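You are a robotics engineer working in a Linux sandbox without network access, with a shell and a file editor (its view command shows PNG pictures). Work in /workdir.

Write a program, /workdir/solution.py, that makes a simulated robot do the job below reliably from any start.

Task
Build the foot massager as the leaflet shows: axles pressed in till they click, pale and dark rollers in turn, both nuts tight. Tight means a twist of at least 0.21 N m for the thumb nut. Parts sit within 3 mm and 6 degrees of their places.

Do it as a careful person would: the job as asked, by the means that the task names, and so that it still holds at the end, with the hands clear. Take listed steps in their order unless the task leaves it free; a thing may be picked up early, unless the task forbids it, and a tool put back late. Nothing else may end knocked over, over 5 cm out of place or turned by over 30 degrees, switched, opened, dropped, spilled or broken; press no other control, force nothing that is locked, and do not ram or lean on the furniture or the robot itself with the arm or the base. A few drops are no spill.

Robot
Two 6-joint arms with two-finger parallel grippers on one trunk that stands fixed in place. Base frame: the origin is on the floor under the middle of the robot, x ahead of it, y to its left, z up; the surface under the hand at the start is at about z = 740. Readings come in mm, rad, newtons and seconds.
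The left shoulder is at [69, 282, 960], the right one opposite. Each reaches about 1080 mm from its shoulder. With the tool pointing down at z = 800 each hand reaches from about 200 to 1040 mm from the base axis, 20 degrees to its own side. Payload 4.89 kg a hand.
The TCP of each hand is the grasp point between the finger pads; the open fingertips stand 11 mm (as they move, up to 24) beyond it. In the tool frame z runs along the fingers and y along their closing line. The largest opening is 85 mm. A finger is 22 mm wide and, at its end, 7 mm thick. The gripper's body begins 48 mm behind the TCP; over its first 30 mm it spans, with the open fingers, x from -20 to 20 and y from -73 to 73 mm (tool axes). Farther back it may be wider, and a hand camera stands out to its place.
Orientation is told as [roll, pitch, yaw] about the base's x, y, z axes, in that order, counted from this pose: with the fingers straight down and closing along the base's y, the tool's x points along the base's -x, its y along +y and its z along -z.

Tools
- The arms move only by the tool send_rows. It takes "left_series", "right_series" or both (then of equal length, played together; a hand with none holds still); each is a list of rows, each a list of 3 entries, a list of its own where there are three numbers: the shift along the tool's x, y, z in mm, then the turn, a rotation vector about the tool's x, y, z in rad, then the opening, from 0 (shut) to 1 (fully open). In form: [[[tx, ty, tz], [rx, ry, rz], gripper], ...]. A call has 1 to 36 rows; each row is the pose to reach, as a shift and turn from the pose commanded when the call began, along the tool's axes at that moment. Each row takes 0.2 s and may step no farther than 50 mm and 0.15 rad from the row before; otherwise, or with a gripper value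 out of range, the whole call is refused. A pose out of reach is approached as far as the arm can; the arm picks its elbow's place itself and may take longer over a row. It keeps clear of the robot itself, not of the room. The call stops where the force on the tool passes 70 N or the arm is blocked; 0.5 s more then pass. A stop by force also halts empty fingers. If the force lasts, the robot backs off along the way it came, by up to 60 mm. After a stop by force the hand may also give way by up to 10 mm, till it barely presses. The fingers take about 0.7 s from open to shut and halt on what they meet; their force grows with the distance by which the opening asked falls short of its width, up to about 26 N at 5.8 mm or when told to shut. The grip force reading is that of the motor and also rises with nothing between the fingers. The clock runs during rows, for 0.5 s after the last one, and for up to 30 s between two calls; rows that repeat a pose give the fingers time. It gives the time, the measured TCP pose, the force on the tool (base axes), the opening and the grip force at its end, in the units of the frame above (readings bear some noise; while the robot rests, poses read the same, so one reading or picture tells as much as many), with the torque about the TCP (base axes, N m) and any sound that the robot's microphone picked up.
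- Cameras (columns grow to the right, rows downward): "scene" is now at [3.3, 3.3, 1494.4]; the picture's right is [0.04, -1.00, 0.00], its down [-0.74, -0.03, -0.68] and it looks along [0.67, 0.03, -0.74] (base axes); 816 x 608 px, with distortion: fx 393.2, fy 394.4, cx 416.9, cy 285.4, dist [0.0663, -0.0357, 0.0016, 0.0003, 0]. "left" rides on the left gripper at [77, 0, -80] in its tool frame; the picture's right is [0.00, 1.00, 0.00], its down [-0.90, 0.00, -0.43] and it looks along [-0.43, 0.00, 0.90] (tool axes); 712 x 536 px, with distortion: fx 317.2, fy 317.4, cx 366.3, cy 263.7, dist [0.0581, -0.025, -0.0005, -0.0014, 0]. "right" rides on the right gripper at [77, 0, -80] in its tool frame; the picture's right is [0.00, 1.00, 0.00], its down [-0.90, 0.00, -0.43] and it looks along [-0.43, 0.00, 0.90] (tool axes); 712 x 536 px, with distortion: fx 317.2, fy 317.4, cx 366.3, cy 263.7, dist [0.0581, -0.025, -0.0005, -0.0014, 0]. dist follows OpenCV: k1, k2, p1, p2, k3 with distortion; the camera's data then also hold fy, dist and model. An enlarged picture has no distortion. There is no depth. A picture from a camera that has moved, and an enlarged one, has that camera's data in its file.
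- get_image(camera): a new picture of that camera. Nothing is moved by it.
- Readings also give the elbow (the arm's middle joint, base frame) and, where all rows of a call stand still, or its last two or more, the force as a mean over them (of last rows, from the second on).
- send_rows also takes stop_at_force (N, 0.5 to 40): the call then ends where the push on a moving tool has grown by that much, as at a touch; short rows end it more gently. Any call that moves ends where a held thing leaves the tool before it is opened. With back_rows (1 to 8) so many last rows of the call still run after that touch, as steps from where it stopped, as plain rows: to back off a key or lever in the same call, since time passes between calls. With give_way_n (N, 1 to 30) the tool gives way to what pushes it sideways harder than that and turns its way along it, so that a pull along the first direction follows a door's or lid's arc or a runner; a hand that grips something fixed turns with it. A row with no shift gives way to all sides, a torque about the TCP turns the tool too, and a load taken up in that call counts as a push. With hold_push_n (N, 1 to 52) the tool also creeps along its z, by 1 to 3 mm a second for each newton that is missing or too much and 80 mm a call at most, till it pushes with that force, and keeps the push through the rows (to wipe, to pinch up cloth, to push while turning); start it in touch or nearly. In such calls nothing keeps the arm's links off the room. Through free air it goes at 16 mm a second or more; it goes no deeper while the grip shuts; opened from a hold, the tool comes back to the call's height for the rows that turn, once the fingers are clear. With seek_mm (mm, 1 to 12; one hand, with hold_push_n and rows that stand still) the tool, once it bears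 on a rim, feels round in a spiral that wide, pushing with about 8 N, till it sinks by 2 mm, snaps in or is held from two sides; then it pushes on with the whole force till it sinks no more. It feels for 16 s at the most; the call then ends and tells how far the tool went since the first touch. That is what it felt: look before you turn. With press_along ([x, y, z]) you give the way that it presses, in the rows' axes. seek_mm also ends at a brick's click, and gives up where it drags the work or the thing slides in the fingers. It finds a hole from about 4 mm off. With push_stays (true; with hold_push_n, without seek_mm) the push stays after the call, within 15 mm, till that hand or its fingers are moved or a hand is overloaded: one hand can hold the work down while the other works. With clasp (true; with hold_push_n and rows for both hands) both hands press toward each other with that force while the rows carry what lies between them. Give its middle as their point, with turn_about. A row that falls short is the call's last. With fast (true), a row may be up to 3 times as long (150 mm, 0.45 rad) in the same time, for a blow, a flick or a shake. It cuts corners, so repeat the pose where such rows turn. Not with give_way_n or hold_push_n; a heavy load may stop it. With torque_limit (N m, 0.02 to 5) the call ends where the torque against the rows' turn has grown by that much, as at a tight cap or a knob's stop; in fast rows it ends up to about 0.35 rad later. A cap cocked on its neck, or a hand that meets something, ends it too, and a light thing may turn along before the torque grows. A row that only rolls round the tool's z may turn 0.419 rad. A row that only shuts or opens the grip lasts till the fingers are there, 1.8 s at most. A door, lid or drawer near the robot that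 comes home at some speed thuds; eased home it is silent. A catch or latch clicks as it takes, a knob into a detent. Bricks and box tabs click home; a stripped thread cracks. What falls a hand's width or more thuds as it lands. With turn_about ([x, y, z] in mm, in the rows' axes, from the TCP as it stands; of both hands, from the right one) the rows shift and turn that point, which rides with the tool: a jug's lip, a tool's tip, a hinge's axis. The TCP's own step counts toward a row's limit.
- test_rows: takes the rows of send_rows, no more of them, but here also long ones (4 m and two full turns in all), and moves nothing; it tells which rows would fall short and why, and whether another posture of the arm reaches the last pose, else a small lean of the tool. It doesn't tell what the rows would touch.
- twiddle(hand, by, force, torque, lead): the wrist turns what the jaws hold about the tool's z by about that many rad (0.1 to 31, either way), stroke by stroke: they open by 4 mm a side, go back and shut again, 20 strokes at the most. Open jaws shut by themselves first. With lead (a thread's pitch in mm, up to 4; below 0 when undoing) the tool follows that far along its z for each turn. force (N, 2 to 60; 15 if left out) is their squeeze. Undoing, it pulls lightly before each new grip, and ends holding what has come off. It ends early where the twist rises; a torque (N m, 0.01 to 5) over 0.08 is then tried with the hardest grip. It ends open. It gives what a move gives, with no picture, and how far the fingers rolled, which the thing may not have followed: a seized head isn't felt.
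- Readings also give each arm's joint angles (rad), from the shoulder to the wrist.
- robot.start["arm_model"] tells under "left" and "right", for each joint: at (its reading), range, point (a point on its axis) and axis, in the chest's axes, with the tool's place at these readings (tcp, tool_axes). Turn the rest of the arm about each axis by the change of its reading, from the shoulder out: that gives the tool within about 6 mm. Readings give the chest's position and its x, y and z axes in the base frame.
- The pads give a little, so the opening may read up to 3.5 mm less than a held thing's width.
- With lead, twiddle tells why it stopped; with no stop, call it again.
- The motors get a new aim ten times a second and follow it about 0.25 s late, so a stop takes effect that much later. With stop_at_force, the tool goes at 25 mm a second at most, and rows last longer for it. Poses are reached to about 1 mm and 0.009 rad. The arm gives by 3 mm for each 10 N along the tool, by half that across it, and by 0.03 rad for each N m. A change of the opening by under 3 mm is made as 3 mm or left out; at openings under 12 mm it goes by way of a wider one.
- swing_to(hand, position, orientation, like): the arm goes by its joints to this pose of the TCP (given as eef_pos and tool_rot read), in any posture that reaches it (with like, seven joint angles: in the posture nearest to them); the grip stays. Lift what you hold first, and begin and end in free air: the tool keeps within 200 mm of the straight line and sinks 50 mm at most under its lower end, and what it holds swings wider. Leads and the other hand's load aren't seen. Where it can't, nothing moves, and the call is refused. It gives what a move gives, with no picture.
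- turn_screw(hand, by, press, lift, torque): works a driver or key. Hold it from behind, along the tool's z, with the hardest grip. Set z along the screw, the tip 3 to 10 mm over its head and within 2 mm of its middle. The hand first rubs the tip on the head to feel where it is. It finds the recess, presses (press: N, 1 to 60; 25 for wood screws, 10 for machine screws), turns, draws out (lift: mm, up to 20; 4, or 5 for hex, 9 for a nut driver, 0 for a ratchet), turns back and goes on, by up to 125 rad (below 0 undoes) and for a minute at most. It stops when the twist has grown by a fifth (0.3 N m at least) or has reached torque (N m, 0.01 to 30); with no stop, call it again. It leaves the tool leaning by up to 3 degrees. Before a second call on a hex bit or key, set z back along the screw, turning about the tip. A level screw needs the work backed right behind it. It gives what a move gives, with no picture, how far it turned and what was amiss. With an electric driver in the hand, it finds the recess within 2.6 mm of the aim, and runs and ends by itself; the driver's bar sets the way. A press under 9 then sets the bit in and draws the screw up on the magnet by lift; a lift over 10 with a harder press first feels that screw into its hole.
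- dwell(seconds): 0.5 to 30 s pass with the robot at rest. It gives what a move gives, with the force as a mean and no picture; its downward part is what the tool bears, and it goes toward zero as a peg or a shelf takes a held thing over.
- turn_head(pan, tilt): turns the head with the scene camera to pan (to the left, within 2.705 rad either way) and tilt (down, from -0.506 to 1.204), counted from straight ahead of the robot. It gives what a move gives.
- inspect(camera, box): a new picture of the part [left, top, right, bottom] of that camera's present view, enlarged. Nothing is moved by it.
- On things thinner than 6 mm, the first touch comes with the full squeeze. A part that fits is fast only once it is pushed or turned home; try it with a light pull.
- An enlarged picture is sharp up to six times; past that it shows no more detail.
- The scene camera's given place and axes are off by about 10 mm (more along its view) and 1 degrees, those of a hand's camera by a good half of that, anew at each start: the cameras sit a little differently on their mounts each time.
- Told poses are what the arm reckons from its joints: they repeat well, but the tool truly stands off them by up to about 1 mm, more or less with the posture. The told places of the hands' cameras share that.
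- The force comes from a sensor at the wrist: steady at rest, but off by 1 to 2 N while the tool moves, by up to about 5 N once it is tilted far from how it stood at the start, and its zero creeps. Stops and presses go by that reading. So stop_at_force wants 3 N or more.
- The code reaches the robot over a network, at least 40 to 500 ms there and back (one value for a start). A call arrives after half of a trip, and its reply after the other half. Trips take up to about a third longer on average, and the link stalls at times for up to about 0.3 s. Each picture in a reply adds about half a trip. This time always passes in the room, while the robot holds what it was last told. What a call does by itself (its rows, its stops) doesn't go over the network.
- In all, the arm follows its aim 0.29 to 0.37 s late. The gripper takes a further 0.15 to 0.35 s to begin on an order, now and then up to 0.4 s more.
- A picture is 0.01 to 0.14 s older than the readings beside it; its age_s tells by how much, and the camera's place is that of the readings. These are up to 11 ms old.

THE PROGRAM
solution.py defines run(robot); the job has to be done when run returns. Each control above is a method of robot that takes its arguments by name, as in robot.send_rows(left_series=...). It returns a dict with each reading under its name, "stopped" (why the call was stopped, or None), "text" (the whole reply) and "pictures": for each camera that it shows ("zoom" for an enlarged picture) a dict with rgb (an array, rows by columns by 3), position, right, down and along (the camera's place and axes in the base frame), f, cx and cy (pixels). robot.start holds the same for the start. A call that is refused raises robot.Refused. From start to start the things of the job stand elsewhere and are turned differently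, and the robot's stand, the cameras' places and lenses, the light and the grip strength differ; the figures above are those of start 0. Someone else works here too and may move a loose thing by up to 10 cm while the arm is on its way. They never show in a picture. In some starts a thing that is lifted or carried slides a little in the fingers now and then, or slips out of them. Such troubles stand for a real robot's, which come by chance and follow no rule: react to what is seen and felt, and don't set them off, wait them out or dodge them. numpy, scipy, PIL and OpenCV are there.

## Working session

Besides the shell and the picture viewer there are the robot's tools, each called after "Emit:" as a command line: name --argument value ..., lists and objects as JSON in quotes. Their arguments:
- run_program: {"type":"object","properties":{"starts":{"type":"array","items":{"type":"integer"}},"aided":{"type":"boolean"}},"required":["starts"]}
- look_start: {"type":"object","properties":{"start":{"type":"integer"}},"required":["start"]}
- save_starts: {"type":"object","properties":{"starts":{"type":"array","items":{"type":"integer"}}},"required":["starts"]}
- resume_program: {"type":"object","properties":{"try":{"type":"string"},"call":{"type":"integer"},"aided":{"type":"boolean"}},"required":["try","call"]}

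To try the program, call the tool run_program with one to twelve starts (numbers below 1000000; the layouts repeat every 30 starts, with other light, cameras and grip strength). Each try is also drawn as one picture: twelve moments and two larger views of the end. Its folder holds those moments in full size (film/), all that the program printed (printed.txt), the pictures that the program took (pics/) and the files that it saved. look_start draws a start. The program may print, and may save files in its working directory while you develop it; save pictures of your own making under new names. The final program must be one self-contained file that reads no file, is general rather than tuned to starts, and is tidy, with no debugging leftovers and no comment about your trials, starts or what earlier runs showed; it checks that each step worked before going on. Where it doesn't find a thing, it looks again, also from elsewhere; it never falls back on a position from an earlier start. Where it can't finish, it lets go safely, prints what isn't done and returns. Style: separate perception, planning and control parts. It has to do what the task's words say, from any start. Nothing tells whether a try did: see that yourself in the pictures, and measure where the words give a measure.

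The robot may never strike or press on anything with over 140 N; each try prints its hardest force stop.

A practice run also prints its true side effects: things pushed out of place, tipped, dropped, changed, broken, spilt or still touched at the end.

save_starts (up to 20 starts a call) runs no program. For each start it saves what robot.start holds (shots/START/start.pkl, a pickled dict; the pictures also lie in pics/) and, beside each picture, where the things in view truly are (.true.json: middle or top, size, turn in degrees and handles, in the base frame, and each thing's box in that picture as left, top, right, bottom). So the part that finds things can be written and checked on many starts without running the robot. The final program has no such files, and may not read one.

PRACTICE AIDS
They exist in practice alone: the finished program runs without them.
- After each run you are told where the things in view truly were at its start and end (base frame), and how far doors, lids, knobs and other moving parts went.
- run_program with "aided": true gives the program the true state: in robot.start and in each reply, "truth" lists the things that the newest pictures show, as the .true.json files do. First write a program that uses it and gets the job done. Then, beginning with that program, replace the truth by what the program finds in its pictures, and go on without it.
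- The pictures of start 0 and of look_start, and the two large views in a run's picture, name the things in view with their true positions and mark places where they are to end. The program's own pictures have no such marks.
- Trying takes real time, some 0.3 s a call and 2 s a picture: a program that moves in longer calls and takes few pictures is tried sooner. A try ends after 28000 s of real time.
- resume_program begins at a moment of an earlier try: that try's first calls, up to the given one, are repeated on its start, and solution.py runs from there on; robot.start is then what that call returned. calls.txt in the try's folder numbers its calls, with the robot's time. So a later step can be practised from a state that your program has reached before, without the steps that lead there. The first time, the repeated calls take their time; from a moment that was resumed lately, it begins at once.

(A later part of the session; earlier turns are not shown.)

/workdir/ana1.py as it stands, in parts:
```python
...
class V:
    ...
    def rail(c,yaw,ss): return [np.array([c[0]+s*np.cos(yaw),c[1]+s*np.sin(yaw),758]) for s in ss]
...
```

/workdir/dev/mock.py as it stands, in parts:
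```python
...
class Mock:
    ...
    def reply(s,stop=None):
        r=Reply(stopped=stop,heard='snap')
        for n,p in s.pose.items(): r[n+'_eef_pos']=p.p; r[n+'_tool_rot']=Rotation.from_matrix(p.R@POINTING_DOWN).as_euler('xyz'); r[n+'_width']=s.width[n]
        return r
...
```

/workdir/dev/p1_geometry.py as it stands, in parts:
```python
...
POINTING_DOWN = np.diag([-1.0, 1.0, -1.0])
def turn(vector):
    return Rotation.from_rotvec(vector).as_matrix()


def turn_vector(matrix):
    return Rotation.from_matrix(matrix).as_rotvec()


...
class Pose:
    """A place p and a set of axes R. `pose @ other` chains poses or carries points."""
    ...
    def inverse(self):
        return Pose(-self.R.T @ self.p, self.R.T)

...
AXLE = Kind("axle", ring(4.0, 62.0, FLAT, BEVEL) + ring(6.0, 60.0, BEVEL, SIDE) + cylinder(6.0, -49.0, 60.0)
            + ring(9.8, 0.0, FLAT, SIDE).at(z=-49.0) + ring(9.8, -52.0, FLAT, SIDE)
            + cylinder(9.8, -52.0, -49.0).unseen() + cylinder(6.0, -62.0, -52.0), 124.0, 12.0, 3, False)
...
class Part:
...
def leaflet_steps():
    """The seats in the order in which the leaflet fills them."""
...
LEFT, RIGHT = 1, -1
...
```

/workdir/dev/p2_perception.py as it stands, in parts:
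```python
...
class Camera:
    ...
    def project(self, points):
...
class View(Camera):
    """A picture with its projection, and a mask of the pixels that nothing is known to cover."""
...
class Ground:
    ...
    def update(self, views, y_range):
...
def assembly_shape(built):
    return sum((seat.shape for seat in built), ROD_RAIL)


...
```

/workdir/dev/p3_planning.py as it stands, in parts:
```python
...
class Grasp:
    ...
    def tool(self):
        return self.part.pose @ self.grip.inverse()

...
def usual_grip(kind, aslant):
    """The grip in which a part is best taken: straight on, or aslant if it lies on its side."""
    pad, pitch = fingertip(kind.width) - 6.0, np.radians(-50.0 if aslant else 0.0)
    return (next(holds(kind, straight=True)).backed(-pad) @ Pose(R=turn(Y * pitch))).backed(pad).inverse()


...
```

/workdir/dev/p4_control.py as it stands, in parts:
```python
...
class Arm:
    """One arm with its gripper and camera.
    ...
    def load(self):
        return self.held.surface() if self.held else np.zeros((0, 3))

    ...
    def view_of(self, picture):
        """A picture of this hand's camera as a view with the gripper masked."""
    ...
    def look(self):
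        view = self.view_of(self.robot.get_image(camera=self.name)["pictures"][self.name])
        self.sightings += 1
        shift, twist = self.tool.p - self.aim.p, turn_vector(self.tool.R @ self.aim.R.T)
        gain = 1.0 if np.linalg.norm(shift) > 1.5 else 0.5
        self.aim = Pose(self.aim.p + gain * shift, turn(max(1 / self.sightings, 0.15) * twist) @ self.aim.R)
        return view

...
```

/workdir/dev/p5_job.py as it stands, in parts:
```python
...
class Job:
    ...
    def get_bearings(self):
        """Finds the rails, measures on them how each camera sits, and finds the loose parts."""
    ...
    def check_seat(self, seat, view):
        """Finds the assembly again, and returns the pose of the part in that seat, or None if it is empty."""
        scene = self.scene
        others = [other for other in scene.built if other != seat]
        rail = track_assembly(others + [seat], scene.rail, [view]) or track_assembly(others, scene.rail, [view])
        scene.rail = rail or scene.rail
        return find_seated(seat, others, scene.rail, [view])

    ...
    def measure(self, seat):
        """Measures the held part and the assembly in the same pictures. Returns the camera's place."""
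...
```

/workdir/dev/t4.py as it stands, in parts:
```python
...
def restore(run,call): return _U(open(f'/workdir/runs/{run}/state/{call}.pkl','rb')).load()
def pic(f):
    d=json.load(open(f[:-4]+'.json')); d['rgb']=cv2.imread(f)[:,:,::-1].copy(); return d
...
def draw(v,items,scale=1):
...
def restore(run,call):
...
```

View /workdir/dev/s27a.png

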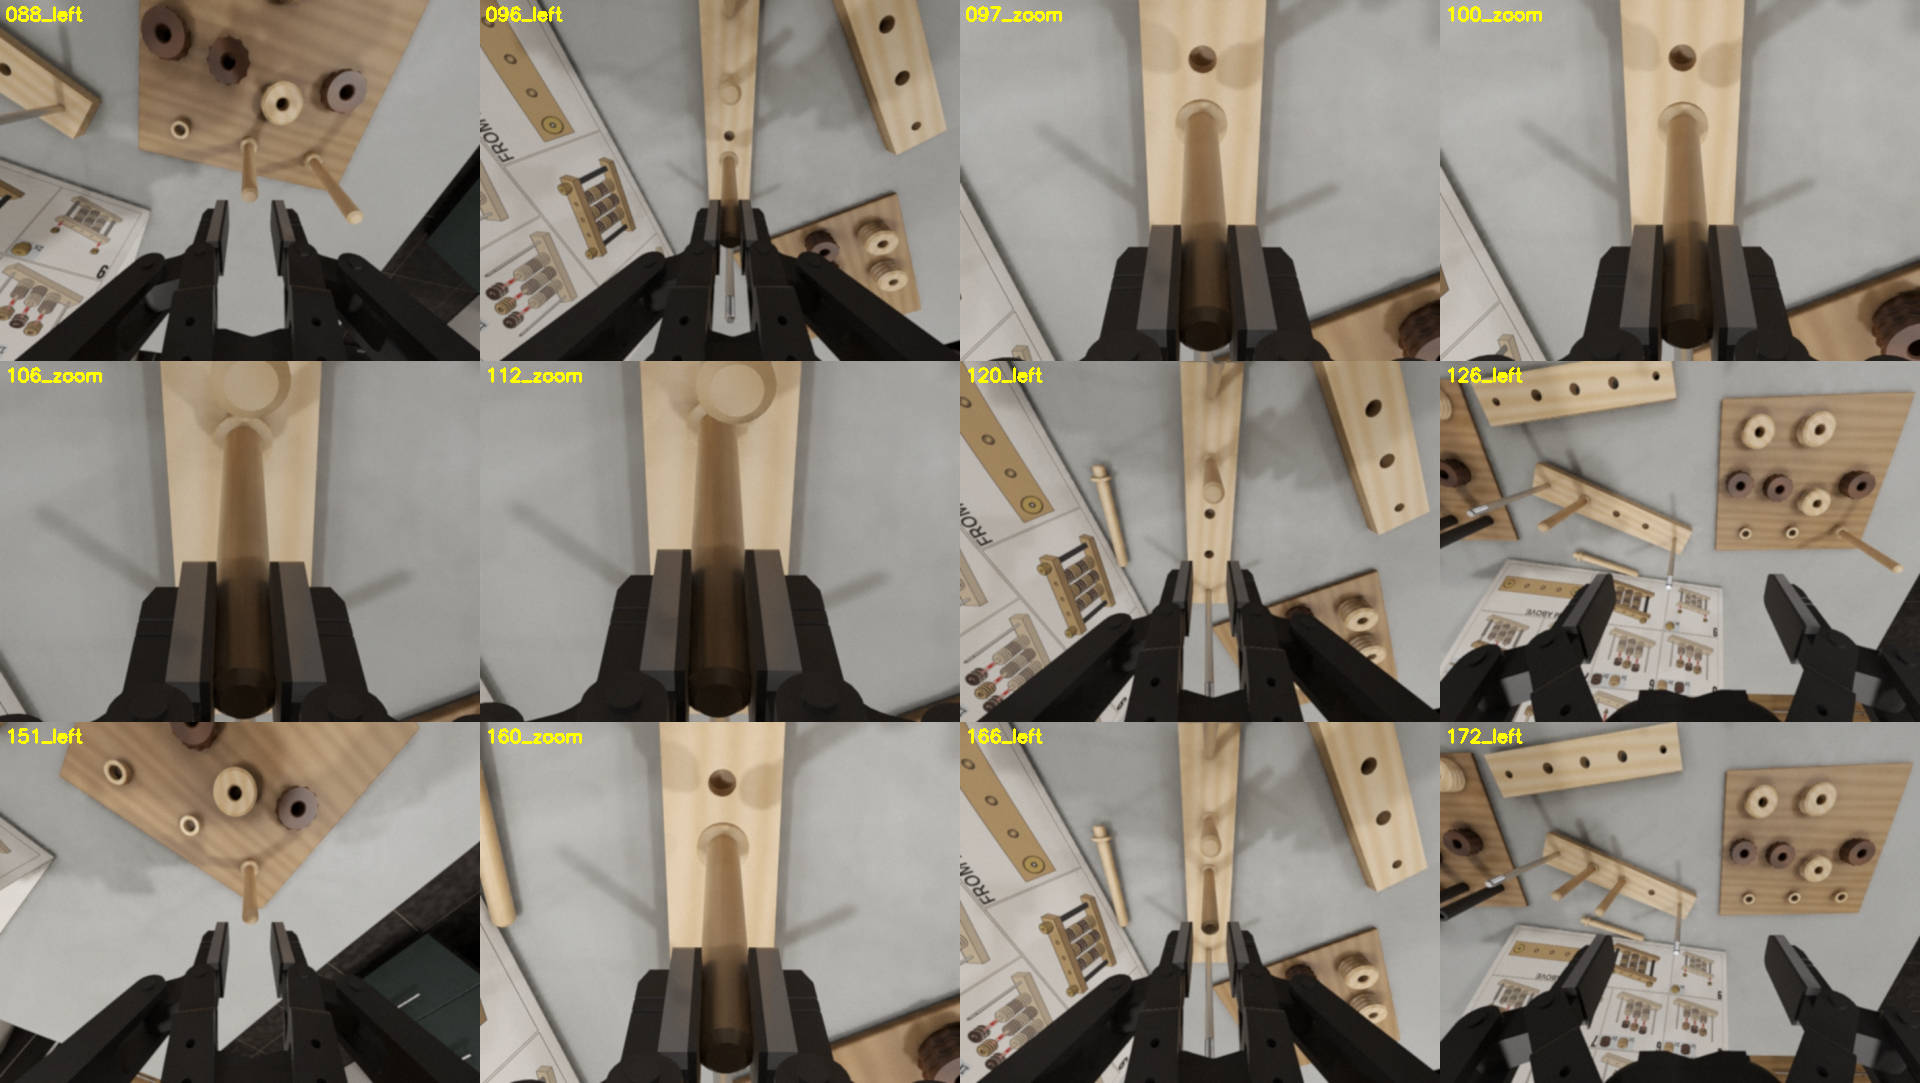

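```bash
cd /workdir; cat dev/t4.py; sed -n 1,60p dev/mock.py | cut -c1-170; cd runs/029_start27/pics; for n in 066_left 074_left 088_left 096_left 099_left 105_left 111_left 120_left 159_left 166_left; do python3 -c "
import json;d=json.load(open('$n.json'));print('$n',d['position'],d['right'],d['along'])"; done
```

```text
"""offline access to a run's pictures: shots(run) -> list of dict(call, view, zoom, job, after)"""
import sys,os,re,json,glob,pickle,time
D='/workdir/dev/'
exec(''.join(open(D+f).read() for f in ('p1_geometry.py','p2_perception.py','p3_planning.py','p4_control.py','p5_job.py')))
np.set_printoptions(precision=2,suppress=True,linewidth=190)
sys.path.insert(0,'/workdir'); from montage import montage
KIND_BY_NAME = {k.name: k for k in KINDS + (COVER,)}
class _U(pickle.Unpickler):
    def persistent_load(s, pid): return KIND_BY_NAME[pid[1]] if pid[0] == 'kind' else globals()[pid[1]] if pid[0] == 'class' else None
def restore(run,call): return _U(open(f'/workdir/runs/{run}/state/{call}.pkl','rb')).load()
def pic(f):
    d=json.load(open(f[:-4]+'.json')); d['rgb']=cv2.imread(f)[:,:,::-1].copy(); return d
def index(run):
    """call -> (file, zoom file, width, hand, next log word)"""
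    files=sorted(glob.glob(f'/workdir/runs/{run}/pics/*.png'),key=lambda f:int(os.path.basename(f).split('_')[0]))
    files=[f for f in files if not os.path.basename(f).startswith('000') and 'scene' not in f]
    if not os.path.exists(f'/workdir/runs/{run}/pics/000_left.png'): files=files[1:]
    L=open(f'/workdir/runs/{run}/log.txt').read().split('\n'); w={'l':85.,'r':85.}; out={}; k=0; h='r'
    for i,l in enumerate(L):
        m=re.match(r'  #\d+ [\d.]+ \w+ (l|r) .* w ([\d.]+)',l)
        if m: h=m[1]; w[h]=float(m[2])
        m=re.match(r'  #(\d+) look',l)
        if m and k<len(files):
            f=files[k]; k+=1; z=None
            if k<len(files) and 'zoom' in files[k]: z=files[k]; k+=1
            hand='left' if 'left' in f else 'right'
            out[int(m[1])]=(f,z,w[hand[0]],hand,(L[i+1].split() or [''])[0])
    return out
def state_at(run,call):
    cs=sorted(int(os.path.basename(f)[:-4]) for f in glob.glob(f'/workdir/runs/{run}/state/*.pkl'))
    return restore(run,max([c for c in cs if c<call] or cs[:1]))
def view(job,f,width,hand):
    arm=job.arms[LEFT if hand=='left' else RIGHT]; v=View(pic(f),arm.correction); m=np.median(arm.mounts,axis=0)
    v.tool=v.told@Pose(m[:3],turn(m[3:])).inverse(); v.cover(v.tool@b for b in gripper_points(width)[:9]); return v
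def draw(v,items,scale=1):
    im=v.rgb[:,:,::-1].copy(); im[v.free==0]=im[v.free==0]//2+np.array([60,0,0],np.uint8)
    im=cv2.resize(im,None,fx=scale,fy=scale,interpolation=cv2.INTER_CUBIC)
    for shape,pose in items:
        p,u,n,s,sl=v.outline(shape,pose)
        if not len(u): continue
        off,st=v.crossings(u,n,s,2.5); hit=(st*(np.abs(off)<np.maximum(.9,.4*np.linalg.norm(sl,axis=1,keepdims=True)))).max(1)
        for q,h in zip(u,hit): cv2.circle(im,tuple(np.round((q+.5)*scale-.5).astype(int).tolist()),1,(0,255,0) if h>.5 else (0,0,255),-1)
    return im
def survey(run):
    I=index(run); first=min(int(os.path.basename(f)[:-4]) for f in glob.glob(f'/workdir/runs/{run}/state/*.pkl'))
    job=restore(run,first); cs=[c for c in sorted(I) if c<=first and I[c][4]!='confirm_part']
    return job,{side:[view(job,I[c][0],85,h) for c in cs if I[c][3]==h][-4:] for side,h in ((RIGHT,'right'),(LEFT,'left'))}
_restore=restore
def restore(run,call):
    job=_restore(run,call); sc=job.scene
    if hasattr(sc,'fixed'):
        f=sc.fixed; n=0
        while np.isclose(f[-1-n,2],(748,759,759,770),atol=.01).any() or (np.isclose(f[-1-n,2]-748,np.r_[np.linspace(0,22,4),np.linspace(0,11,3)],atol=.01).any()): n+=1
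        sc.leaflet,sc.stands=f[:len(f)-n],[f[len(f)-n:]]; del sc.fixed
    if not hasattr(sc,'refuted'): sc.refuted=[]
    job.setbacks=0; job.dice=np.random.default_rng(0)
    return job
"""kinematic dry run of the planning with perfect perception"""
exec(open('/workdir/dev/t4.py').read())
class Reply(dict):
    def __contains__(s,k): return k=='every row is in reach' or dict.__contains__(s,k)
class Mock:
    class Refused(Exception): pass
    def __init__(s,job): s.job=job; s.pose={a.name:a.aim for a in job.arms.values()}; s.width={'left':85,'right':85}; s.grip=0; s.notes=[]; s.skip=None; s.rows=0
    def reply(s,stop=None):
        r=Reply(stopped=stop,heard='snap')
        for n,p in s.pose.items(): r[n+'_eef_pos']=p.p; r[n+'_tool_rot']=Rotation.from_matrix(p.R@POINTING_DOWN).as_euler('xyz'); r[n+'_width']=s.width[n]
        return r
    def test_rows(s,**k): return Reply()
    def send_rows(s,**k):
        n='left' if 'left_series' in k else 'right'; base=s.pose[n]; arm=s.job.arms[LEFT if n=='left' else RIGHT]
        if 'torque_limit' in k: return s.reply('torque grew')
        ch=Checker(s.job.scene,arm.side,without=s.skip); prev=Pose()
        for t,r,g in k[n+'_series']:
            step=Pose(t,turn(r)); assert np.linalg.norm(step.p-prev.p)<50 and np.linalg.norm(turn_vector(prev.R.T@step.R))<.15; prev=step; s.rows+=1
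            s.pose[n]=base@step; s.width[n]=g*85 or s.grip
            if not s.tight:
                gap=ch.gap([s.pose[n]],s.width[n],5.)
                if gap<1: s.notes.append(f'gap {gap:.0f} {s.step} at {s.pose[n].p.round()}')
        return s.reply()
    def twiddle(s,hand,torque,**k): s.width[hand]=46; return s.reply('twist' if torque>.1 else None)
Arm.look=lambda s:None
def _oo(s,*a): pass
Arm.check_hold=_oo
confirm_part=lambda part,view:part.pose
def _measure(s,seat): s.working.tool=s.working.aim
Job.measure=_measure
Job.check_seat=lambda s,seat,view:s.scene.rail@seat.pose
_pick=Job.pick
def _pick2(s,g):
    s.robot.grip=g.part.kind.width; s.robot.skip=g.part; _pick(s,g); s.robot.log.append(f"{'LR'[g.side<0]}{np.degrees(pitch_of(s.working.held.pose)):.0f}".replace('-0',''
Job.pick=_pick2
_sd=Job.set_down
def _sd2(s,*a): _sd(s,*a); s.robot.skip=s.scene.loose[-1]; s.robot.log.append(f'v{s.scene.loose[-1].pose.p[:2].round().astype(int).tolist()}')
Job.set_down=_sd2
_ti=Job.tighten
def _ti2(s,seat):
    s.robot.grip=RAIL_WIDTH; s.robot.tight=True; _ti(s,seat); s.robot.tight=False
Job.tighten=_ti2
def dry(run,shift=(0,0),rail=None,edit=None,seats=slice(None)):
    job,V=survey(run); sc=job.scene; sc.loose=[p for p in sc.loose if p.kind is COVER]; sc.ground=Ground(sc.middle,sum(V.values(),[]))
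    sc.leaflet=find_leaflet([(s[0],s[k]) for s in V.values() for k in (1,3)])
    cache=f'/workdir/v/{run}.scene'
    if os.path.exists(cache): sc.loose,sc.ground.__dict__=[(Part(KIND_BY_NAME[n],Pose(p,R))) for n,p,R in pickle.load(open(cache,'rb'))[0]],pickle.load(open(cache,'rb'))[
    else: job.find_loose(V); pickle.dump(([(p.kind.name,p.pose.p,p.pose.R) for p in sc.loose],sc.ground.__dict__),open(cache,'wb'))
    d=np.array([*shift,0.]); sc.middle=sc.middle+d; sc.rail=sc.rail.shifted(d); sc.leaflet=sc.leaflet+d; sc.stands=[p+d for p in sc.stands]
    for p in sc.loose: p.pose=p.pose.shifted(d)
    g=sc.ground; g.xs=g.xs+d[0]; g.ys=g.ys+d[1]; g.spots=g.spots+d[:2]
    if rail: sc.rail=Pose(sc.rail.p+(*rail[:2],0),turn(Z*np.radians(rail[2])))
    if edit: edit(sc)
    job.robot=m=Mock(job); m.tight=False; m.log=[]
    for a in job.arms.values(): a.robot=m; a.reply=m.reply()
    t=time.time(); S=leaflet_steps(); sc.built=S[:seats.start or 0]
    for s in sc.built: sc.loose.remove([p for p in sc.loose if p.kind is s.kind][-1])
    m.step='room'
    if not seats.start: job.make_room()
    for seat in S[seats]:
066_left [692.5, 49.3, 986.9] [-0.9036, 0.4283, 0.0043] [0.1808, 0.3903, -0.9028]
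074_left [686.1, 35.0, 979.6] [-0.9036, 0.4283, 0.0018] [0.1832, 0.3904, -0.9022]
088_left [699.3, 432.8, 994.4] [-0.264, 0.9645, 0.0002] [0.4173, 0.1145, -0.9016]
096_left [715.0, 96.8, 986.8] [-0.9034, 0.4288, -0.0004] [0.1834, 0.3856, -0.9043]
099_left [713.7, 94.0, 987.4] [-0.9035, 0.4286, 0.0035] [0.1882, 0.4038, -0.8952]
105_left [708.1, 79.8, 955.0] [-0.8985, 0.4388, 0.0088] [0.1898, 0.4068, -0.8936]
111_left [709.5, 77.1, 954.7] [-0.9047, 0.4261, 0.0052] [0.1829, 0.3993, -0.8984]
120_left [709.9, 76.9, 974.6] [-0.909, 0.4168, 0.0018] [0.183, 0.4029, -0.8968]
159_left [715.7, 94.2, 988.7] [-0.9044, 0.4268, 0.0018] [0.1821, 0.3899, -0.9027]
166_left [710.1, 81.4, 979.2] [-0.9046, 0.4262, 0.002] [0.1822, 0.3907, -0.9023]
```

```bash
cd /workdir; grep -n "^def \|^class " dev/p2_perception.py | cut -c1-150; sed -n '/^def locate_held/,/^def /p' dev/p2_perception.py; sed -n '/^def seating_pose/,/^def /p;/^def viewing_pose/,/^def /p' dev/p3_planning.py; grep -n "AXLE\b.*=\|AXLE_" dev/p1_geometry.py
```

```text
7:class Camera:
40:class View(Camera):
118:def edge_strength(change, brightness):
123:def classify_colours(rgb, free):
142:def scan(shape, axes, places, views, tolerance):
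161:def best_match(shape, candidates, views, tolerance):
169:class Match:
175:def fit(shape, start, views, spread, reach=3.0, axes=np.eye(3), expected=None):
219:def colour_share(kind, pose, views, scale=(0.7, 0.7, 0.9)):
232:def dark_spots(view, height, radius):
246:def find_rail(shape, views):
262:def holes_agree(shape, pose, view):
270:def track_level(shape, pose, views, along, across, twist):
278:def sight_holes(views, rails):
292:def calibrate(views, rails):
320:def resting_axes(kind, upright):
331:def coloured(kind, places, views):
343:def guess_resting(kind, views, spots, upright, wanted):
362:def flanks(kind, view):
374:def guess_slender(kind, views):
401:def evidence(kind, match, views):
415:def needed_evidence(kind, upright):
420:def is_there(kind, match, views, bar, colour=0.25):
424:def resting_pose(kind, pose):
433:def find_parts(kind, searches, upright, wanted, possible, bar):
457:def confirm_part(part, view):
469:def opened(mask, size):
473:def closed(mask, size):
477:class Ground:
529:def find_leaflet(view_pairs):
567:def locate_held(kind, grip, tool, views):
587:def assembly_shape(built):
591:def track_assembly(built, pose, views):
606:def seated_match(seat, built, rail, views):
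615:def find_seated(seat, built, rail, views):
def locate_held(kind, grip, tool, views):
    """Measures a part between the fingers. `grip` is its last known pose in the tool frame."""
    expected = tool @ grip
    down = tool.R.T @ -Z
    slides = lattice(span(4.0, 1.0), [0.0], span(3.0, 1.0))
    slides = np.unique(np.round(np.vstack([slides + s * down * (1, 0, 1) for s in (0.0, 6.0, 12.0)])), axis=0)
    pad = fingertip(kind.width) - 8.0
    reach = max(np.abs(kind.shape.surface()).max(), 20.0)
    candidates = []
    for pitch in span(0.3, 1.5 / reach):
        pose = tool @ Pose(pad * Z, turn(Y * pitch)) @ grip.shifted(-pad * Z)
        candidates.append((pose.R, pose.p + slides @ tool.R.T))
    spread = (4.0, 1.0, 5.0, 0.015, 0.1, 0.015)
    unmoved = fit(kind.shape, expected, views, spread, reach=1.5, axes=tool.R)
    moved = fit(kind.shape, best_match(kind.shape, candidates, views, 1.0), views, spread, reach=1.5, axes=tool.R)
    return moved if moved.support > unmoved.support + 0.02 else unmoved


# ------------------------------------------------------------------------------------------- the assembly

def assembly_shape(built):
def seating_pose(seat, rail, grip, axes):
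    """The tool's pose with the held part in its seat, turned as little as possible from the given axes."""
    axes = swing(axes @ grip.axis, rail.axis) @ axes
    if seat.kind is COVER:
        axes = turn(Z * wrap(2 * (rail.heading - Pose(R=axes @ grip.R).heading)) / 2) @ axes
    return Pose((rail @ seat.pose).p - axes @ grip.p, axes)


def viewing_pose(seat, seated):
def viewing_pose(seat, seated):
    """A pose over the seat from which the camera sees past the held part to where it goes."""
    level = unit(seated.R[:, 1] * (1, 1, 0))
    if seat.kind is COVER:
        return seated.shifted((seat.stroke + 25.0) * Z - 75.0 * np.sign(level[0]) * level)
    toward_camera = unit(seated.R[:, 0] * (1, 1, 0))
    return seated.shifted((seat.stroke + 28.0) * Z - (15.0 if seat.kind.slender else 28.0) * toward_camera)


@dataclass
class Placement:
    seated: Pose
    short: float    # how far over its seat the part has to be let go, for the hand's sake
    cost: float


def plan_placements(scene, side, seat, grip):
239:AXLE = Kind("axle", ring(4.0, 62.0, FLAT, BEVEL) + ring(6.0, 60.0, BEVEL, SIDE) + cylinder(6.0, -49.0, 60.0)
252:AXLE_SEATS, ROD_SEATS = (-52.0, 0.0, 52.0), (-108.0, 108.0)
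255:AXLE_STUB, AXLE_COLLAR = 10.0, 3.0
256:AXLE_TOP, ROD_TOP = AXLE.length - AXLE_STUB, 134.0
261:ROD_RAIL_HOLES = tuple((x, 6.0) for x in AXLE_SEATS)
262:DRILLED_RAIL_HOLES = tuple((x, 6.7) for x in AXLE_SEATS) + tuple((x, 4.7) for x in ROD_SEATS)
301:        mouth = {AXLE: 0.0, PALE: AXLE_TOP, DARK: AXLE_TOP}.get(self.kind, ROD_TOP)
312:    seats = [Seat(AXLE, x, AXLE.length / 2 - AXLE_STUB) for x in AXLE_SEATS]
314:        for column, x in enumerate(AXLE_SEATS):
315:            seats.append(Seat((PALE, DARK)[(layer + column) % 2], x, AXLE_COLLAR + (layer + 0.5) * PALE.length))
```

```bash
cd /workdir; cat > dev/replay.py <<'E'
exec(open('/workdir/dev/t4.py').read())
_m=np.median(restore('028_start21',145).arms[LEFT].mounts,axis=0); MOUNT=Pose(_m[:3],turn(_m[3:]))
class Rep:
    class Refused(Exception): pass
    def __init__(s,run):
        s.d=f'/workdir/runs/{run}/pics/'; s.files=[f for f in sorted(glob.glob(s.d+'*.png')) if '/000_' not in f and 'scene' not in f]
        s.start={'pictures':{n:pic(s.d+f'000_{n}.png') for n in ('left','right')}}
        for n in ('left','right'): s.start.update(s.readings(n,s.start['pictures'][n],85.))
    def readings(s,n,p,w):
        t=View(p,Pose()).told@MOUNT.inverse()
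        return {n+'_eef_pos':t.p,n+'_tool_rot':Rotation.from_matrix(t.R@POINTING_DOWN).as_euler('xyz'),n+'_width':w}
def _look(s):
    f=s.robot.files.pop(0); assert s.name in f,(f,s.name); p=pic(f); s.reply=dict(s.reply); s.reply.update(s.robot.readings(s.name,p,s.robot.width)); v=s.view_of(p); s.aim=s.tool; return v
def _close(s,view,points):
    f=s.robot.files.pop(0); assert 'zoom' in f; return s.view_of(pic(f))
Arm.look=_look; Arm.look_closely=_close; Arm.move=lambda s,*a:None; Job.travel=lambda s,*a:None
def bearings(run):
    r=Rep(run); r.width=85.; job=Job(r); job.get_bearings(); return job
def goto(job,name,width):
    r=job.robot; r.files=[f for f in sorted(glob.glob(r.d+'*.png')) if os.path.basename(f)>=name and 'scene' not in f]; r.width=width
class _P(pickle.Pickler):
    def persistent_id(s,o):
        if isinstance(o,Kind): return ('kind',o.name)
        if isinstance(o,Rep): return ('robot','')
        if isinstance(o,type) and globals().get(o.__name__) is o and o.__module__==Pose.__module__: return ('class',o.__name__)
def cached(run):
    f=f'/workdir/runs/{run}/state/0.pkl'
    if not os.path.exists(f):
        job=bearings(run); os.makedirs(os.path.dirname(f),exist_ok=True); _P(open(f,'wb')).dump(job)
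    job=restore(run,0); job.robot=Rep(run)
    for a in job.arms.values(): a.robot=job.robot
    return job
E
cat > dev/r27.py <<'E'
exec(open('/workdir/dev/replay.py').read())
job=cached('029_start27'); sc=job.scene; S=leaflet_steps(); arm=job.working=job.arms[LEFT]
print('rail',sc.rail.p,np.degrees(sc.rail.heading),sc.rail.axis,'corr',arm.correction.p,turn_vector(arm.correction.R)*1000)
g=usual_grip(AXLE,False); ims=[]
def meas(name,seat):
    goto(job,name,11.7); v0=job.robot.files[:2]; eye=job.measure(seat); h=arm.held.pose; P=arm.tool@h; foot=P@(-AXLE.length/2*Z)
    print(name,'grip',h.p,'gaxis',h.axis*1000,'world axis',P.axis*1000,'foot-hole',foot-sc.rail@(seat.x*X),'tool',arm.tool.p,'rail',sc.rail.p,np.degrees(sc.rail.heading).round(2),sc.rail.axis*1000)
    ims.append(draw(arm.view_of(pic(v0[1])),[(AXLE.shape,P),(assembly_shape(sc.built),sc.rail)]))
arm.held=Part(AXLE,g); meas('066',S[0]); sc.built=[S[0]]
goto(job,'074',20); print(job.check_seat(S[0],arm.look()).p,sc.rail.p)
arm.held=Part(AXLE,g)
for n in ('096','099','105','111'): meas(n,S[1])
goto(job,'120',20); job.check_seat(S[1],arm.look()); print(sc.rail.p)
arm.held=Part(AXLE,g); meas('159',S[1])
cv2.imwrite('/workdir/dev/s27b.png',np.vstack([np.hstack(ims[:3]),np.hstack(ims[3:6])]))
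E
time python3 dev/r27.py
```

```text
rail [740.54 152.53 757.31] 64.71596523851001 [0. 0. 1.] corr [-1.31  2.7  -5.96] [-6.59 -1.07  0.62]
066 grip [-1.24  0.26 62.42] gaxis [  -4.57    1.77 -999.99] world axis [  5.29   2.3  999.98] foot-hole [ 6.4  14.11 25.96] tool [725.13 118.69 907.66] rail [740.63 152.83 757.29] 64.68 [   0.86   -0.49 1000.  ]
[718.71 105.4  808.82] [740.93 152.7  757.3 ]
096 grip [-1.42  0.19 61.88] gaxis [ -10.27    2.53 -999.94] world axis [  4.22  12.86 999.91] foot-hole [ 7.24 13.53 26.08] tool [747.9  165.77 907.3 ] rail [740.7  152.64 757.35] 64.77 [   1.05   -0.3  1000.  ]
099 grip [-1.54  0.2  62.03] gaxis [ -11.54    2.64 -999.93] world axis [ -0.58  -6.03 999.98] foot-hole [ 7.11 14.79 28.16] tool [747.   164.45 909.48] rail [740.61 152.61 757.32] 64.79 [   0.68   -0.36 1000.  ]
105 grip [-1.23  0.69 60.5 ] gaxis [ -38.34   -7.17 -999.24] world axis [ 23.12   7.87 999.7 ] foot-hole [-0.25  0.25 -2.22] tool [741.97 150.42 877.38] rail [740.73 152.5  757.16] 64.77 [   0.95   -0.49 1000.  ]
111 grip [-2.84  0.69 58.46] gaxis [ -17.53   -9.07 -999.81] world axis [ 17.12   0.14 999.85] foot-hole [ 0.33 -1.17 -1.54] tool [742.27 147.29 876.22] rail [741.39 152.   757.35] 64.78 [   0.82   -0.41 1000.  ]
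[742.2  151.16 757.42]
159 grip [-1.04  0.34 61.34] gaxis [  -6.74    0.69 -999.98] world axis [  4.8    4.63 999.98] foot-hole [ 6.19 13.06 28.64] tool [748.4  163.58 909.48] rail [741.9  151.43 757.5 ] 64.78 [   0.78   -0.28 1000.  ]
real	0m53.115s
user	0m52.343s
sys	0m1.068s
```

View /workdir/dev/s27b.png

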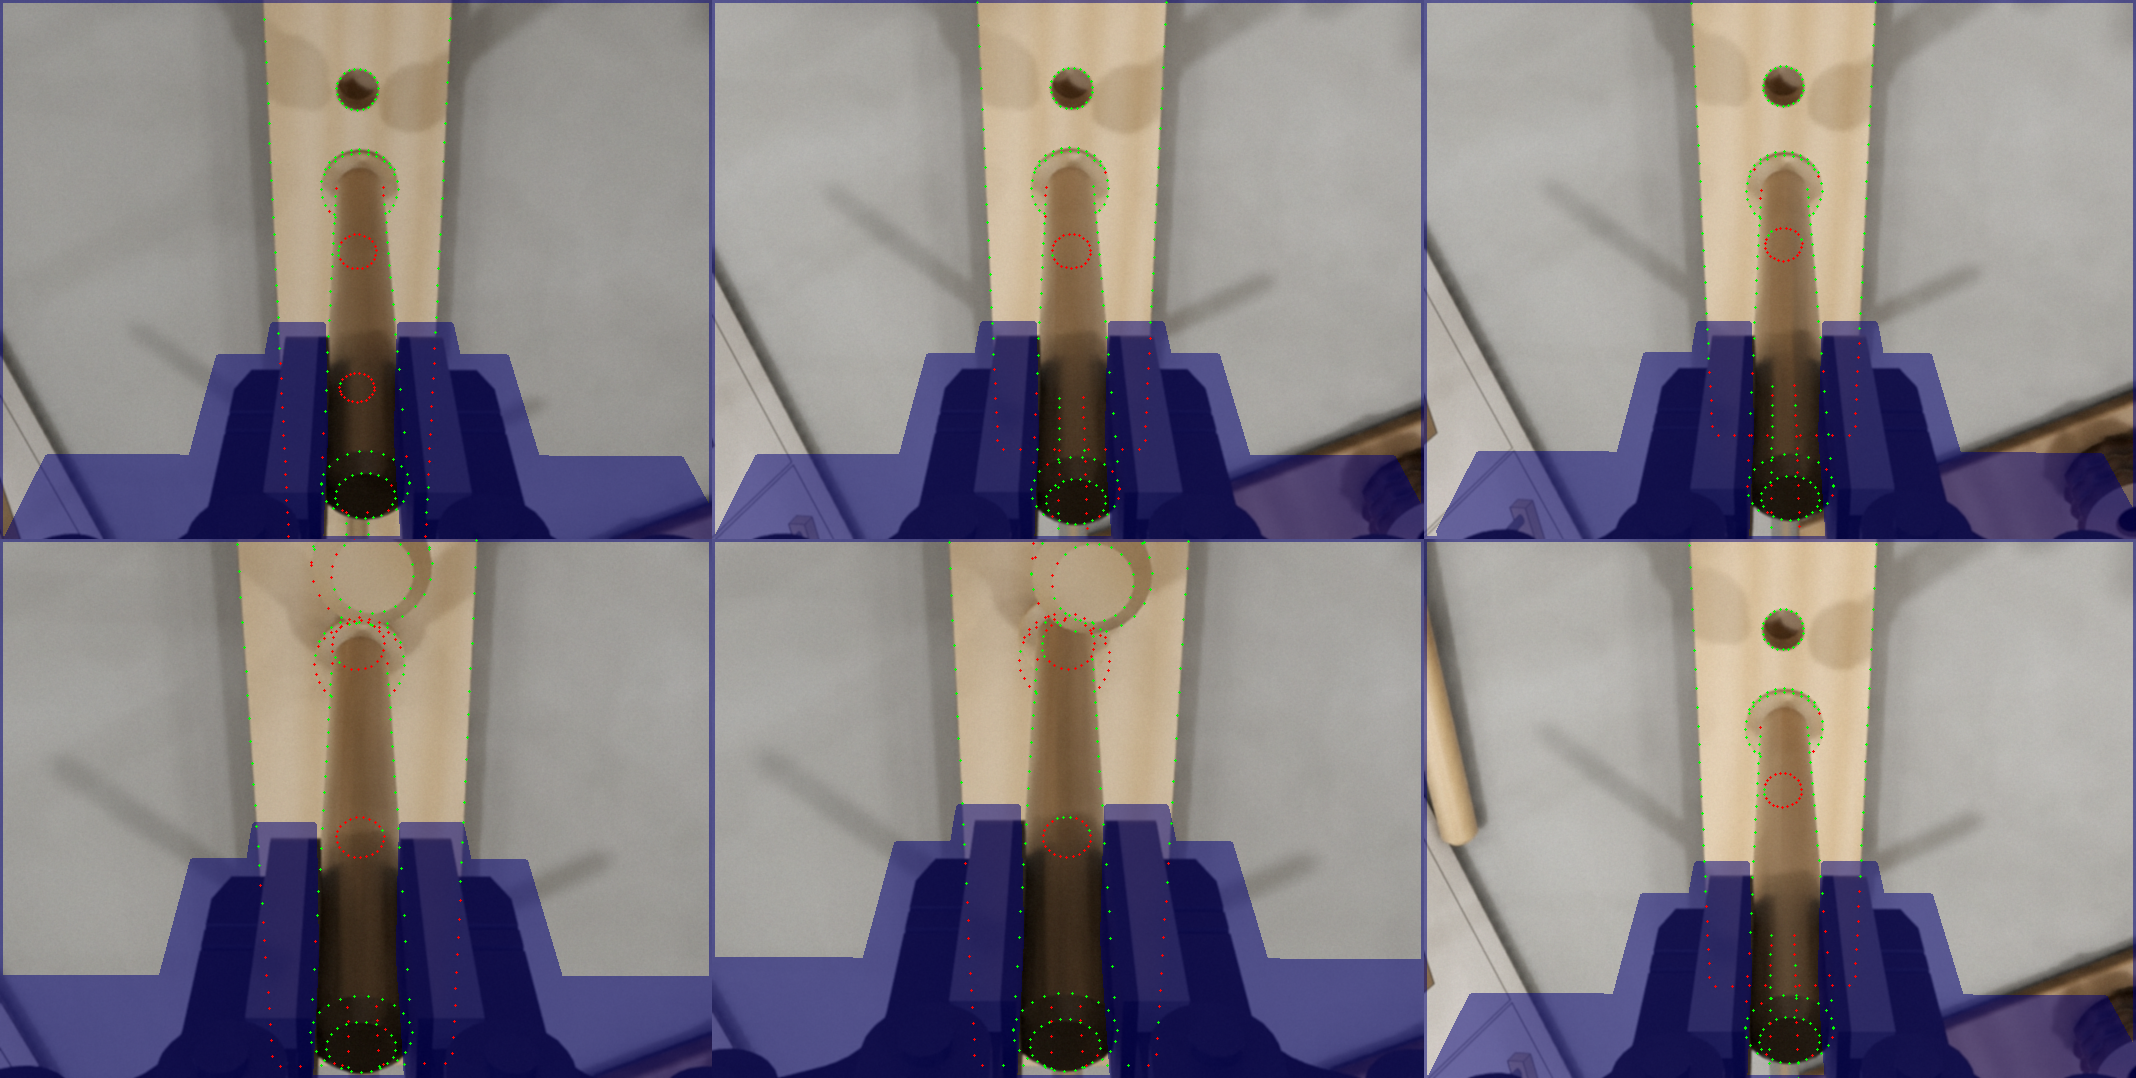

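```bash
cd /workdir; sed -n 118,150p runs/028_start20/log.txt | cut -c1-260; grep -B3 -A4 "seek_mm" runs/019_start13/log.txt | cut -c1-260 | head -30; sed -n 236,244p dev/p1_geometry.py
```

```text
  #63 look d[-0.1   0.24 -0.05] r[-3.42  0.42 -3.63]
    confirm_part 0.3s axle [723.09 211.04 811.59] t0 d[ 0.08  0.37 -0.6 ] r[0. 0. 0.]
  #64 152.4 send l n2  [723.2, 211.2, 901.0] [-0.004, 0.0, -0.054] F [0.4, 0.3, 0.8] M -0.01 w 26.4 0.1  
  #65 154.5 send l n7 {'stop_at_force': 6.0} [722.7, 211.2, 871.8] [-0.004, 0.0, -0.054] F [0.7, 0.6, 0.6] M 0.0 w 26.4 0.0  
  #66 155.7 send l n1  [722.7, 211.2, 871.8] [-0.004, 0.0, -0.054] F [0.5, 0.8, 0.9] M 0.01 w 12.0 40.4  
    plan_placements 0.2s (-2.06 0 0.7) (1.09 0 0.8) (-1.79 0 0.8)
    plan_placements 0.1s (-2.06 0 0.7) (1.09 0 0.8) (-1.79 0 0.8)
  #68 162.3 send l n20  [704.8, -97.2, 910.2] [-0.002, -0.002, -2.054] F [0.7, 0.8, 0.0] M -0.01 w 12.0 39.7  
  #69 163.4 send l n2 {'stop_at_force': 6.0} [705.8, -97.2, 908.4] [-0.001, -0.002, -2.053] F [1.0, 0.6, 0.2] M -0.01 w 12.0 39.9  
  #70 look d[ 0.14 -0.26  0.46] r[0.37 2.68 2.6 ]
    locate_held 0.5s s0.69 v0.83 d[-0.57  0.48  0.82] r[ 0.12 -1.26 -0.  ] grip [-0.57  0.48 61.31]
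    track_level 0.0s 4 s0.90 v0.40
    track_level 0.1s 110 s0.90 v0.40
    track_assembly 0.2s d[-0.08 -0.27  0.42] r[ 0.24 -0.47  0.5 ] at [711.93 -84.01 757.83]
  #72 165.5 send l n2  [712.6, -82.7, 888.8] [-0.001, -0.002, -2.053] F [0.1, 0.4, -0.1] M 0.0 w 12.0 39.9  
  #73 167.6 send l n10 {'stop_at_force': 7.0} [712.6, -82.8, 879.3] [-0.001, -0.002, -2.053] F [0.0, 0.8, 0.1] M -0.02 w 12.0 39.4 stopped in row 7 (left hand): TOUCH 
  #74 185.4 send l n3 {'hold_push_n': 8.0, 'seek_mm': 3.0, 'press_along': [0.0007326289180448987, 0.0010417873255091235, 0.9999991889666895]} [712.6, -80.6, 869.5] [0.007, -0.004, -2.077] F [-0.1, -0.6, 8.9] M 0.0 w 11.7 39.3  
  #75 187.9 send l n9 {'stop_at_force': 30.0} [713.2, -80.8, 863.8] [0.007, -0.002, -2.061] F [-1.2, -0.5, 23.8] M 0.02 w 11.7 39.7  {'heard': 'snap'}
  #76 189.6 send l n1  [714.1, -81.2, 863.6] [0.007, 0.002, -2.061] F [0.2, 1.3, 0.5] M 0.0 w 20.4 0.0  
  #77 190.7 send l n2  [711.6, -79.4, 895.4] [-0.002, -0.002, -2.052] F [1.0, 0.2, 0.0] M -0.01 w 20.4 0.1  
  #78 look d[-0.96  0.99 -4.97] r[ 6.63  7.07 24.19]
    track_level 0.3s 4 s0.78 v0.75
    track_level 0.1s 110 s0.78 v0.75
    track_assembly 0.4s d[ 1.53  1.18 -0.54] r[ 0.02 -0.    1.71] at [713.46 -82.83 757.29]
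    seated_match 0.0s middle axle s0.67 v0.98 c0.96 d[-0.17 -0.11 -0.39]
== left axle (call 78, t 190.7)
    plan_placements 0.2s (1.09 0 0.7) (0.83 0 0.7) (-2.05 0 0.8)
  #80 193.3 send l n3  [711.7, -79.3, 949.0] [0.0, -0.002, -2.052] F [0.5, 0.9, -0.2] M -0.01 w 20.4 0.0  
  #81 197.4 send l n17  [719.5, 290.9, 950.4] [0.0, 0.0, 0.089] F [0.0, 0.0, 0.6] M -0.01 w 26.4 0.1  
  #82 199.7 send l n8 {'stop_at_force': 6.0} [719.5, 290.7, 919.2] [0.0, 0.0, 0.087] F [1.1, 0.6, 0.7] M 0.01 w 26.4 0.0  
  #83 look d[-3.02  0.15  2.23] r[ 0.22 -0.64  9.15]
    confirm_part 0.4s axle [722.57 291.07 811.49] t0 d[-0.59  0.41 -0.13] r[0. 0. 0.]
  #84 201.4 send l n2  [722.0, 291.8, 901.0] [0.0, 0.0, 0.087] F [0.5, 0.9, 0.1] M 0.0 w 26.4 0.1  
    track_assembly 0.3s d[ 0.27 -0.15 -0.02] r[-0.17 -0.17 -0.29] at [711.02 -28.26 757.29]
  #92 255.6 send l n2  [705.0, 23.6, 889.4] [-0.003, 0.0, -1.454] F [-0.1, -0.5, 0.8] M 0.0 w 12.0 37.1  
  #93 258.0 send l n10 {'stop_at_force': 7.0} [705.6, 23.3, 879.9] [-0.002, -0.002, -1.456] F [-0.9, -0.4, 0.8] M 0.0 w 12.0 37.1 stopped in row 8 (left hand): TOUCH 
  #94 276.3 send l n3 {'hold_push_n': 8.0, 'seek_mm': 3.0} [707.6, 23.6, 870.1] [-0.007, 0.004, -1.464] F [-3.4, 1.1, 9.7] M -0.01 w 11.6 36.4  
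  #95 279.3 send l n9 {'stop_at_force': 30.0} [707.5, 23.0, 860.9] [-0.007, 0.0, -1.456] F [-6.6, -0.5, 22.2] M 0.0 w 11.6 36.7  {'heard': 'snap'}
  #96 281.8 send l n1  [707.4, 22.9, 861.0] [-0.006, 0.002, -1.457] F [0.0, 0.2, 0.9] M 0.0 w 20.4 0.1  
  #97 283.3 send l n2  [707.7, 24.0, 895.6] [-0.002, 0.0, -1.455] F [0.0, 0.6, 0.2] M -0.01 w 20.4 0.0  
  #98 look d[-0.17  0.71 -4.08] r[-4.05 -5.03  7.94]
            + cylinder(20.0, -9.0, 9.0) + cylinder(18.7, -12.0, 12.0).unseen(), 24.0, 42.0, 6, True)
SLEEVE = Kind("sleeve", both_ends((4.6, 50.0, SINK, SINK, 1.0), (5.6, 51.0), (9.0, 50.5, BEVEL, SIDE))
              + cylinder(9.0, -51.0, 51.0), 102.0, 18.0, 2, True)
AXLE = Kind("axle", ring(4.0, 62.0, FLAT, BEVEL) + ring(6.0, 60.0, BEVEL, SIDE) + cylinder(6.0, -49.0, 60.0)
            + ring(9.8, 0.0, FLAT, SIDE).at(z=-49.0) + ring(9.8, -52.0, FLAT, SIDE)
            + cylinder(9.8, -52.0, -49.0).unseen() + cylinder(6.0, -62.0, -52.0), 124.0, 12.0, 3, False)
NUT = Kind("nut", both_ends((4.3, 10.0, FLAT, FLAT, 1.0)) + ring(14.0, 10.0, FLAT, BEVEL)
           + ring(11.0, -10.0, FLAT, SIDE) + ring(15.6, -4.0, FLAT, SIDE) + cylinder(15.8, -4.0, 8.0)
           + cylinder(11.0, -10.0, 10.0).unseen(), 20.0, 32.0, 2, False)
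```

```bash
cd /workdir; cat >> dev/r27.py <<'E'
E
cat > dev/r27c.py <<'E'
exec(open('/workdir/dev/replay.py').read())
job=cached('029_start27'); sc=job.scene; arm=job.working=job.arms[LEFT]; ims=[]
for n,hole in (('106',(740.73,152.5,757.3)),('112',(741.39,152.,757.3))):
    v=View(pic(job.robot.d+n+'_zoom.png'),arm.correction); c=v.project(np.array([hole]))[0]; x0,y0=int(c[0]-90),max(int(c[1]-80),0)
    im=v.rgb[y0:y0+170,x0:x0+180,::-1].astype(float); im=np.clip((im-im.mean())*2+128,0,255).astype(np.uint8); im=cv2.resize(im,None,fx=4,fy=4,interpolation=cv2.INTER_CUBIC)
    a=np.linspace(0,2*np.pi,40)
    for r,z,col in ((6,0,(0,0,255)),(9.8,11,(0,255,0))):
        for q in v.project(np.array(hole)+np.c_[r*np.cos(a),r*np.sin(a),z+0*a]): cv2.circle(im,tuple(((q-(x0,y0)+.5)*4).astype(int).tolist()),1,col,-1)
    ims.append(im); print(np.linalg.norm(v.project(np.array([hole])+(0.9,-.43,0))[0]-c)*4,'px/mm')
cv2.imwrite('/workdir/dev/s27c.png',np.hstack(ims))
E
python3 dev/r27c.py; cat > dev/land.py <<'E'
exec(open('/workdir/dev/t4.py').read())
num=lambda s:np.array([float(x) for x in re.findall(r'-?[\d.]+',s)])
for f in sorted(glob.glob('/workdir/runs/0(19|20|28)*'.replace('(19|20|28)','[12][089]')+'/log.txt')):
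    L=open(f).read().split('\n'); kind=''
    for i,l in enumerate(L):
        if l.startswith('== '): kind=l
        if 'axle' in kind and "{'stop_at_force': 7.0}" in l:
            g=lambda l:[num(x) for x in re.findall(r'\[([^\]]*)\]',l.split('}')[-1] if 'heard' not in l else l)]
            a,b=g(L[i-1]),g(l); j=max(k for k in range(i) if ' look ' in L[k]); k=max(k for k in range(j) if ' send ' in L[k]); c=g(L[k])
            R=lambda e:Rotation.from_euler('xyz',e).as_matrix()@POINTING_DOWN
            if abs(a[1][1])>.3: continue
            foot=lambda r:r[0]+R(r[1])@(124*Z)
            d=foot(a)-foot(c)+15*R(c[1])[:,0]*-1; d2=foot(b)-foot(a); ln=g(L[i+1]) if 'heard' not in L[i+1] else None
            print(f[14:25],'start-view',(R(a[1]).T@d)[:2],'down',(R(a[1]).T@d2)[:2],'z',b[0][2],'F',b[2],'T' if 'TOUCH' in l else '', 'SEEK' if 'seek' in L[i+1] else L[i+1].split('[')[1].split(']')[0].split(',')[-1])
E
python3 dev/land.py
```

```text
17.483484304545545 px/mm
17.49903427388678 px/mm
018_start36 start-view [ 0.77 -0.56] down [-0.35  0.12] z 870.5 F [ 0.5 -0.2  0.8] T  869.0
018_start36 start-view [-1.06 -0.21] down [ 0.21 -0.35] z 870.4 F [ 0.5 -0.5  1.4] T  867.1
018_start36 start-view [-0.36 -0.15] down [-0.14  0.03] z 870.3 F [ 0.5 -0.1  1.1] T  867.3
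018_start37 start-view [0.7  0.54] down [0.09 0.14] z 874.1 F [-0.9  1.   4.9]   867.2
018_start37 start-view [ 1.94 -0.4 ] down [-0.32  0.12] z 870.2 F [-0.7  0.2  1. ] T  862.1
018_start37 start-view [ 1.09 -0.82] down [-0.4   0.01] z 870.1 F [0.3 0.6 1.3] T  862.4
018_start40 start-view [2.24 0.78] down [-0.93  0.1 ] z 869.3 F [-0.8 -0.5  3.2]   862.2
018_start40 start-view [0.41 0.35] down [-0.11 -0.27] z 869.4 F [-0.7  0.   4.5]   864.7
018_start40 start-view [0.87 0.13] down [-0.15  0.51] z 869.1 F [-1.1 -0.4  6.1]   863.4
018_start41 start-view [1.25 0.26] down [-0.08  0.27] z 870.2 F [-0.8 -0.6  4.8]   862.7
018_start41 start-view [0.14 0.73] down [0.42 0.43] z 870.6 F [-0.9 -0.3  5.8]   863.0
018_start41 start-view [1.04 0.72] down [ 0.23 -0.08] z 871.0 F [ 0.  -1.1  1.4] T  863.2
019_start12 start-view [1.2  0.28] down [-0.31  0.29] z 871.3 F [-0.3  0.2  4.4]   869.1
019_start12 start-view [0.51 0.1 ] down [-0.41  0.22] z 871.2 F [-0.3  0.7  5.9]   867.4
019_start12 start-view [-0.01 -0.93] down [-0.12  0.4 ] z 870.7 F [-0.4  0.9  5.5]   867.4
019_start13 start-view [ 0.4  -0.45] down [-0.27  0.12] z 870.3 F [-1.  -0.1  6.2]   866.0
019_start13 start-view [0.52 0.71] down [-0.36 -0.14] z 870.8 F [-1.6  0.5  6.6]   866.0
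019_start13 start-view [0.46 0.34] down [-0.62  0.71] z 879.9 F [-0.9 -0.4  0.8] T SEEK
019_start14 start-view [ 0.16 -0.4 ] down [-0.09  0.12] z 868.5 F [-1.   0.3  5.6]   862.9
019_start14 start-view [ 1.82 -0.42] down [0.05 0.05] z 867.8 F [-0.7  0.2  5. ]   861.3
019_start15 start-view [0.02 1.09] down [-0.26  0.03] z 869.3 F [-0.2  0.   4.1]   867.7
019_start15 start-view [-0.42  0.1 ] down [-0.11 -0.09] z 869.8 F [-0.3 -0.1  4.7]   867.4
019_start15 start-view [-0.43  0.7 ] down [-0.02  0.26] z 869.4 F [-1.   0.   6.2]   866.4
020_start16 start-view [1.83 0.72] down [ 0.48 -0.04] z 869.9 F [-0.5  0.3  5.4]   862.1
020_start16 start-view [ 0.97 -0.07] down [-0.08  0.79] z 870.4 F [-0.6  1.   6.4]   862.7
020_start16 start-view [-0.82  0.7 ] down [-0.21  0.42] z 869.9 F [-0.2  0.7  1.5] T  861.1
020_start17 start-view [1.02 0.55] down [-0.01 -0.3 ] z 869.3 F [-0.3 -0.1  1.1] T  862.9
020_start17 start-view [0.5  1.57] down [-0.54 -0.22] z 869.5 F [-0.9 -0.2  6.8]   863.4
020_start17 start-view [ 0.63 -0.41] down [-0.4  -0.35] z 868.8 F [-0.1 -0.5  1.3] T  860.8
020_start18 start-view [0.57 0.04] down [-0.53  0.23] z 869.9 F [-0.6 -0.4  6.4]   865.1
020_start18 start-view [0.29 0.07] down [-0.02  0.43] z 870.6 F [-0.1 -0.3  5.7]   865.7
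020_start18 start-view [0.82 0.62] down [-0.48  0.27] z 870.1 F [-0.5 -1.1  1.5] T  864.1
020_start19 start-view [-0.34  0.7 ] down [-0.15 -0.08] z 869.8 F [-0.6  0.   5.1]   866.8
020_start19 start-view [0.68 0.53] down [-0.37  0.16] z 870.1 F [-0.4  0.3  4.5]   867.6
028_start20 start-view [1.46 1.09] down [-0.18 -0.37] z 870.4 F [-0.3  0.6  4.7]   867.6
028_start20 start-view [ 1.04 -0.68] down [-0.07  0.06] z 879.3 F [0.  0.8 0.1] T SEEK
028_start20 start-view [1.53 2.34] down [-0.16 -0.08] z 870.1 F [-0.3  1.2  5.6]   866.1
028_start21 start-view [-1.17  0.72] down [-0.73  0.15] z 870.0 F [-1.   0.2  4.2]   863.7
028_start21 start-view [0.48 0.6 ] down [-0.22  0.14] z 870.0 F [-0.7 -0.1  5.9]   861.8
028_start21 start-view [1.43 0.48] down [-0.09  0.39] z 870.2 F [-0.5 -0.4  1.8] T  862.3
028_start22 start-view [0.62 0.73] down [-0.09 -0.01] z 869.3 F [-1.3  1.   6.1]   864.8
028_start22 start-view [0.  0.3] down [-0.39  0.25] z 870.3 F [-1.1  0.6  6.2]   865.5
028_start22 start-view [0.1  0.57] down [-0.04  0.26] z 869.9 F [-0.9  0.1  2. ] T  864.8
028_start23 start-view [-0.65  0.42] down [ 0.54 -0.18] z 870.0 F [-0.1  0.1  6.2]   865.2
028_start23 start-view [ 0.16 -0.62] down [-0.19  0.59] z 870.3 F [0.2 0.  4.1]   866.4
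028_start23 start-view [0.96 0.43] down [-0.29  0.03] z 870.2 F [0.3 0.1 5.8]   864.0
```

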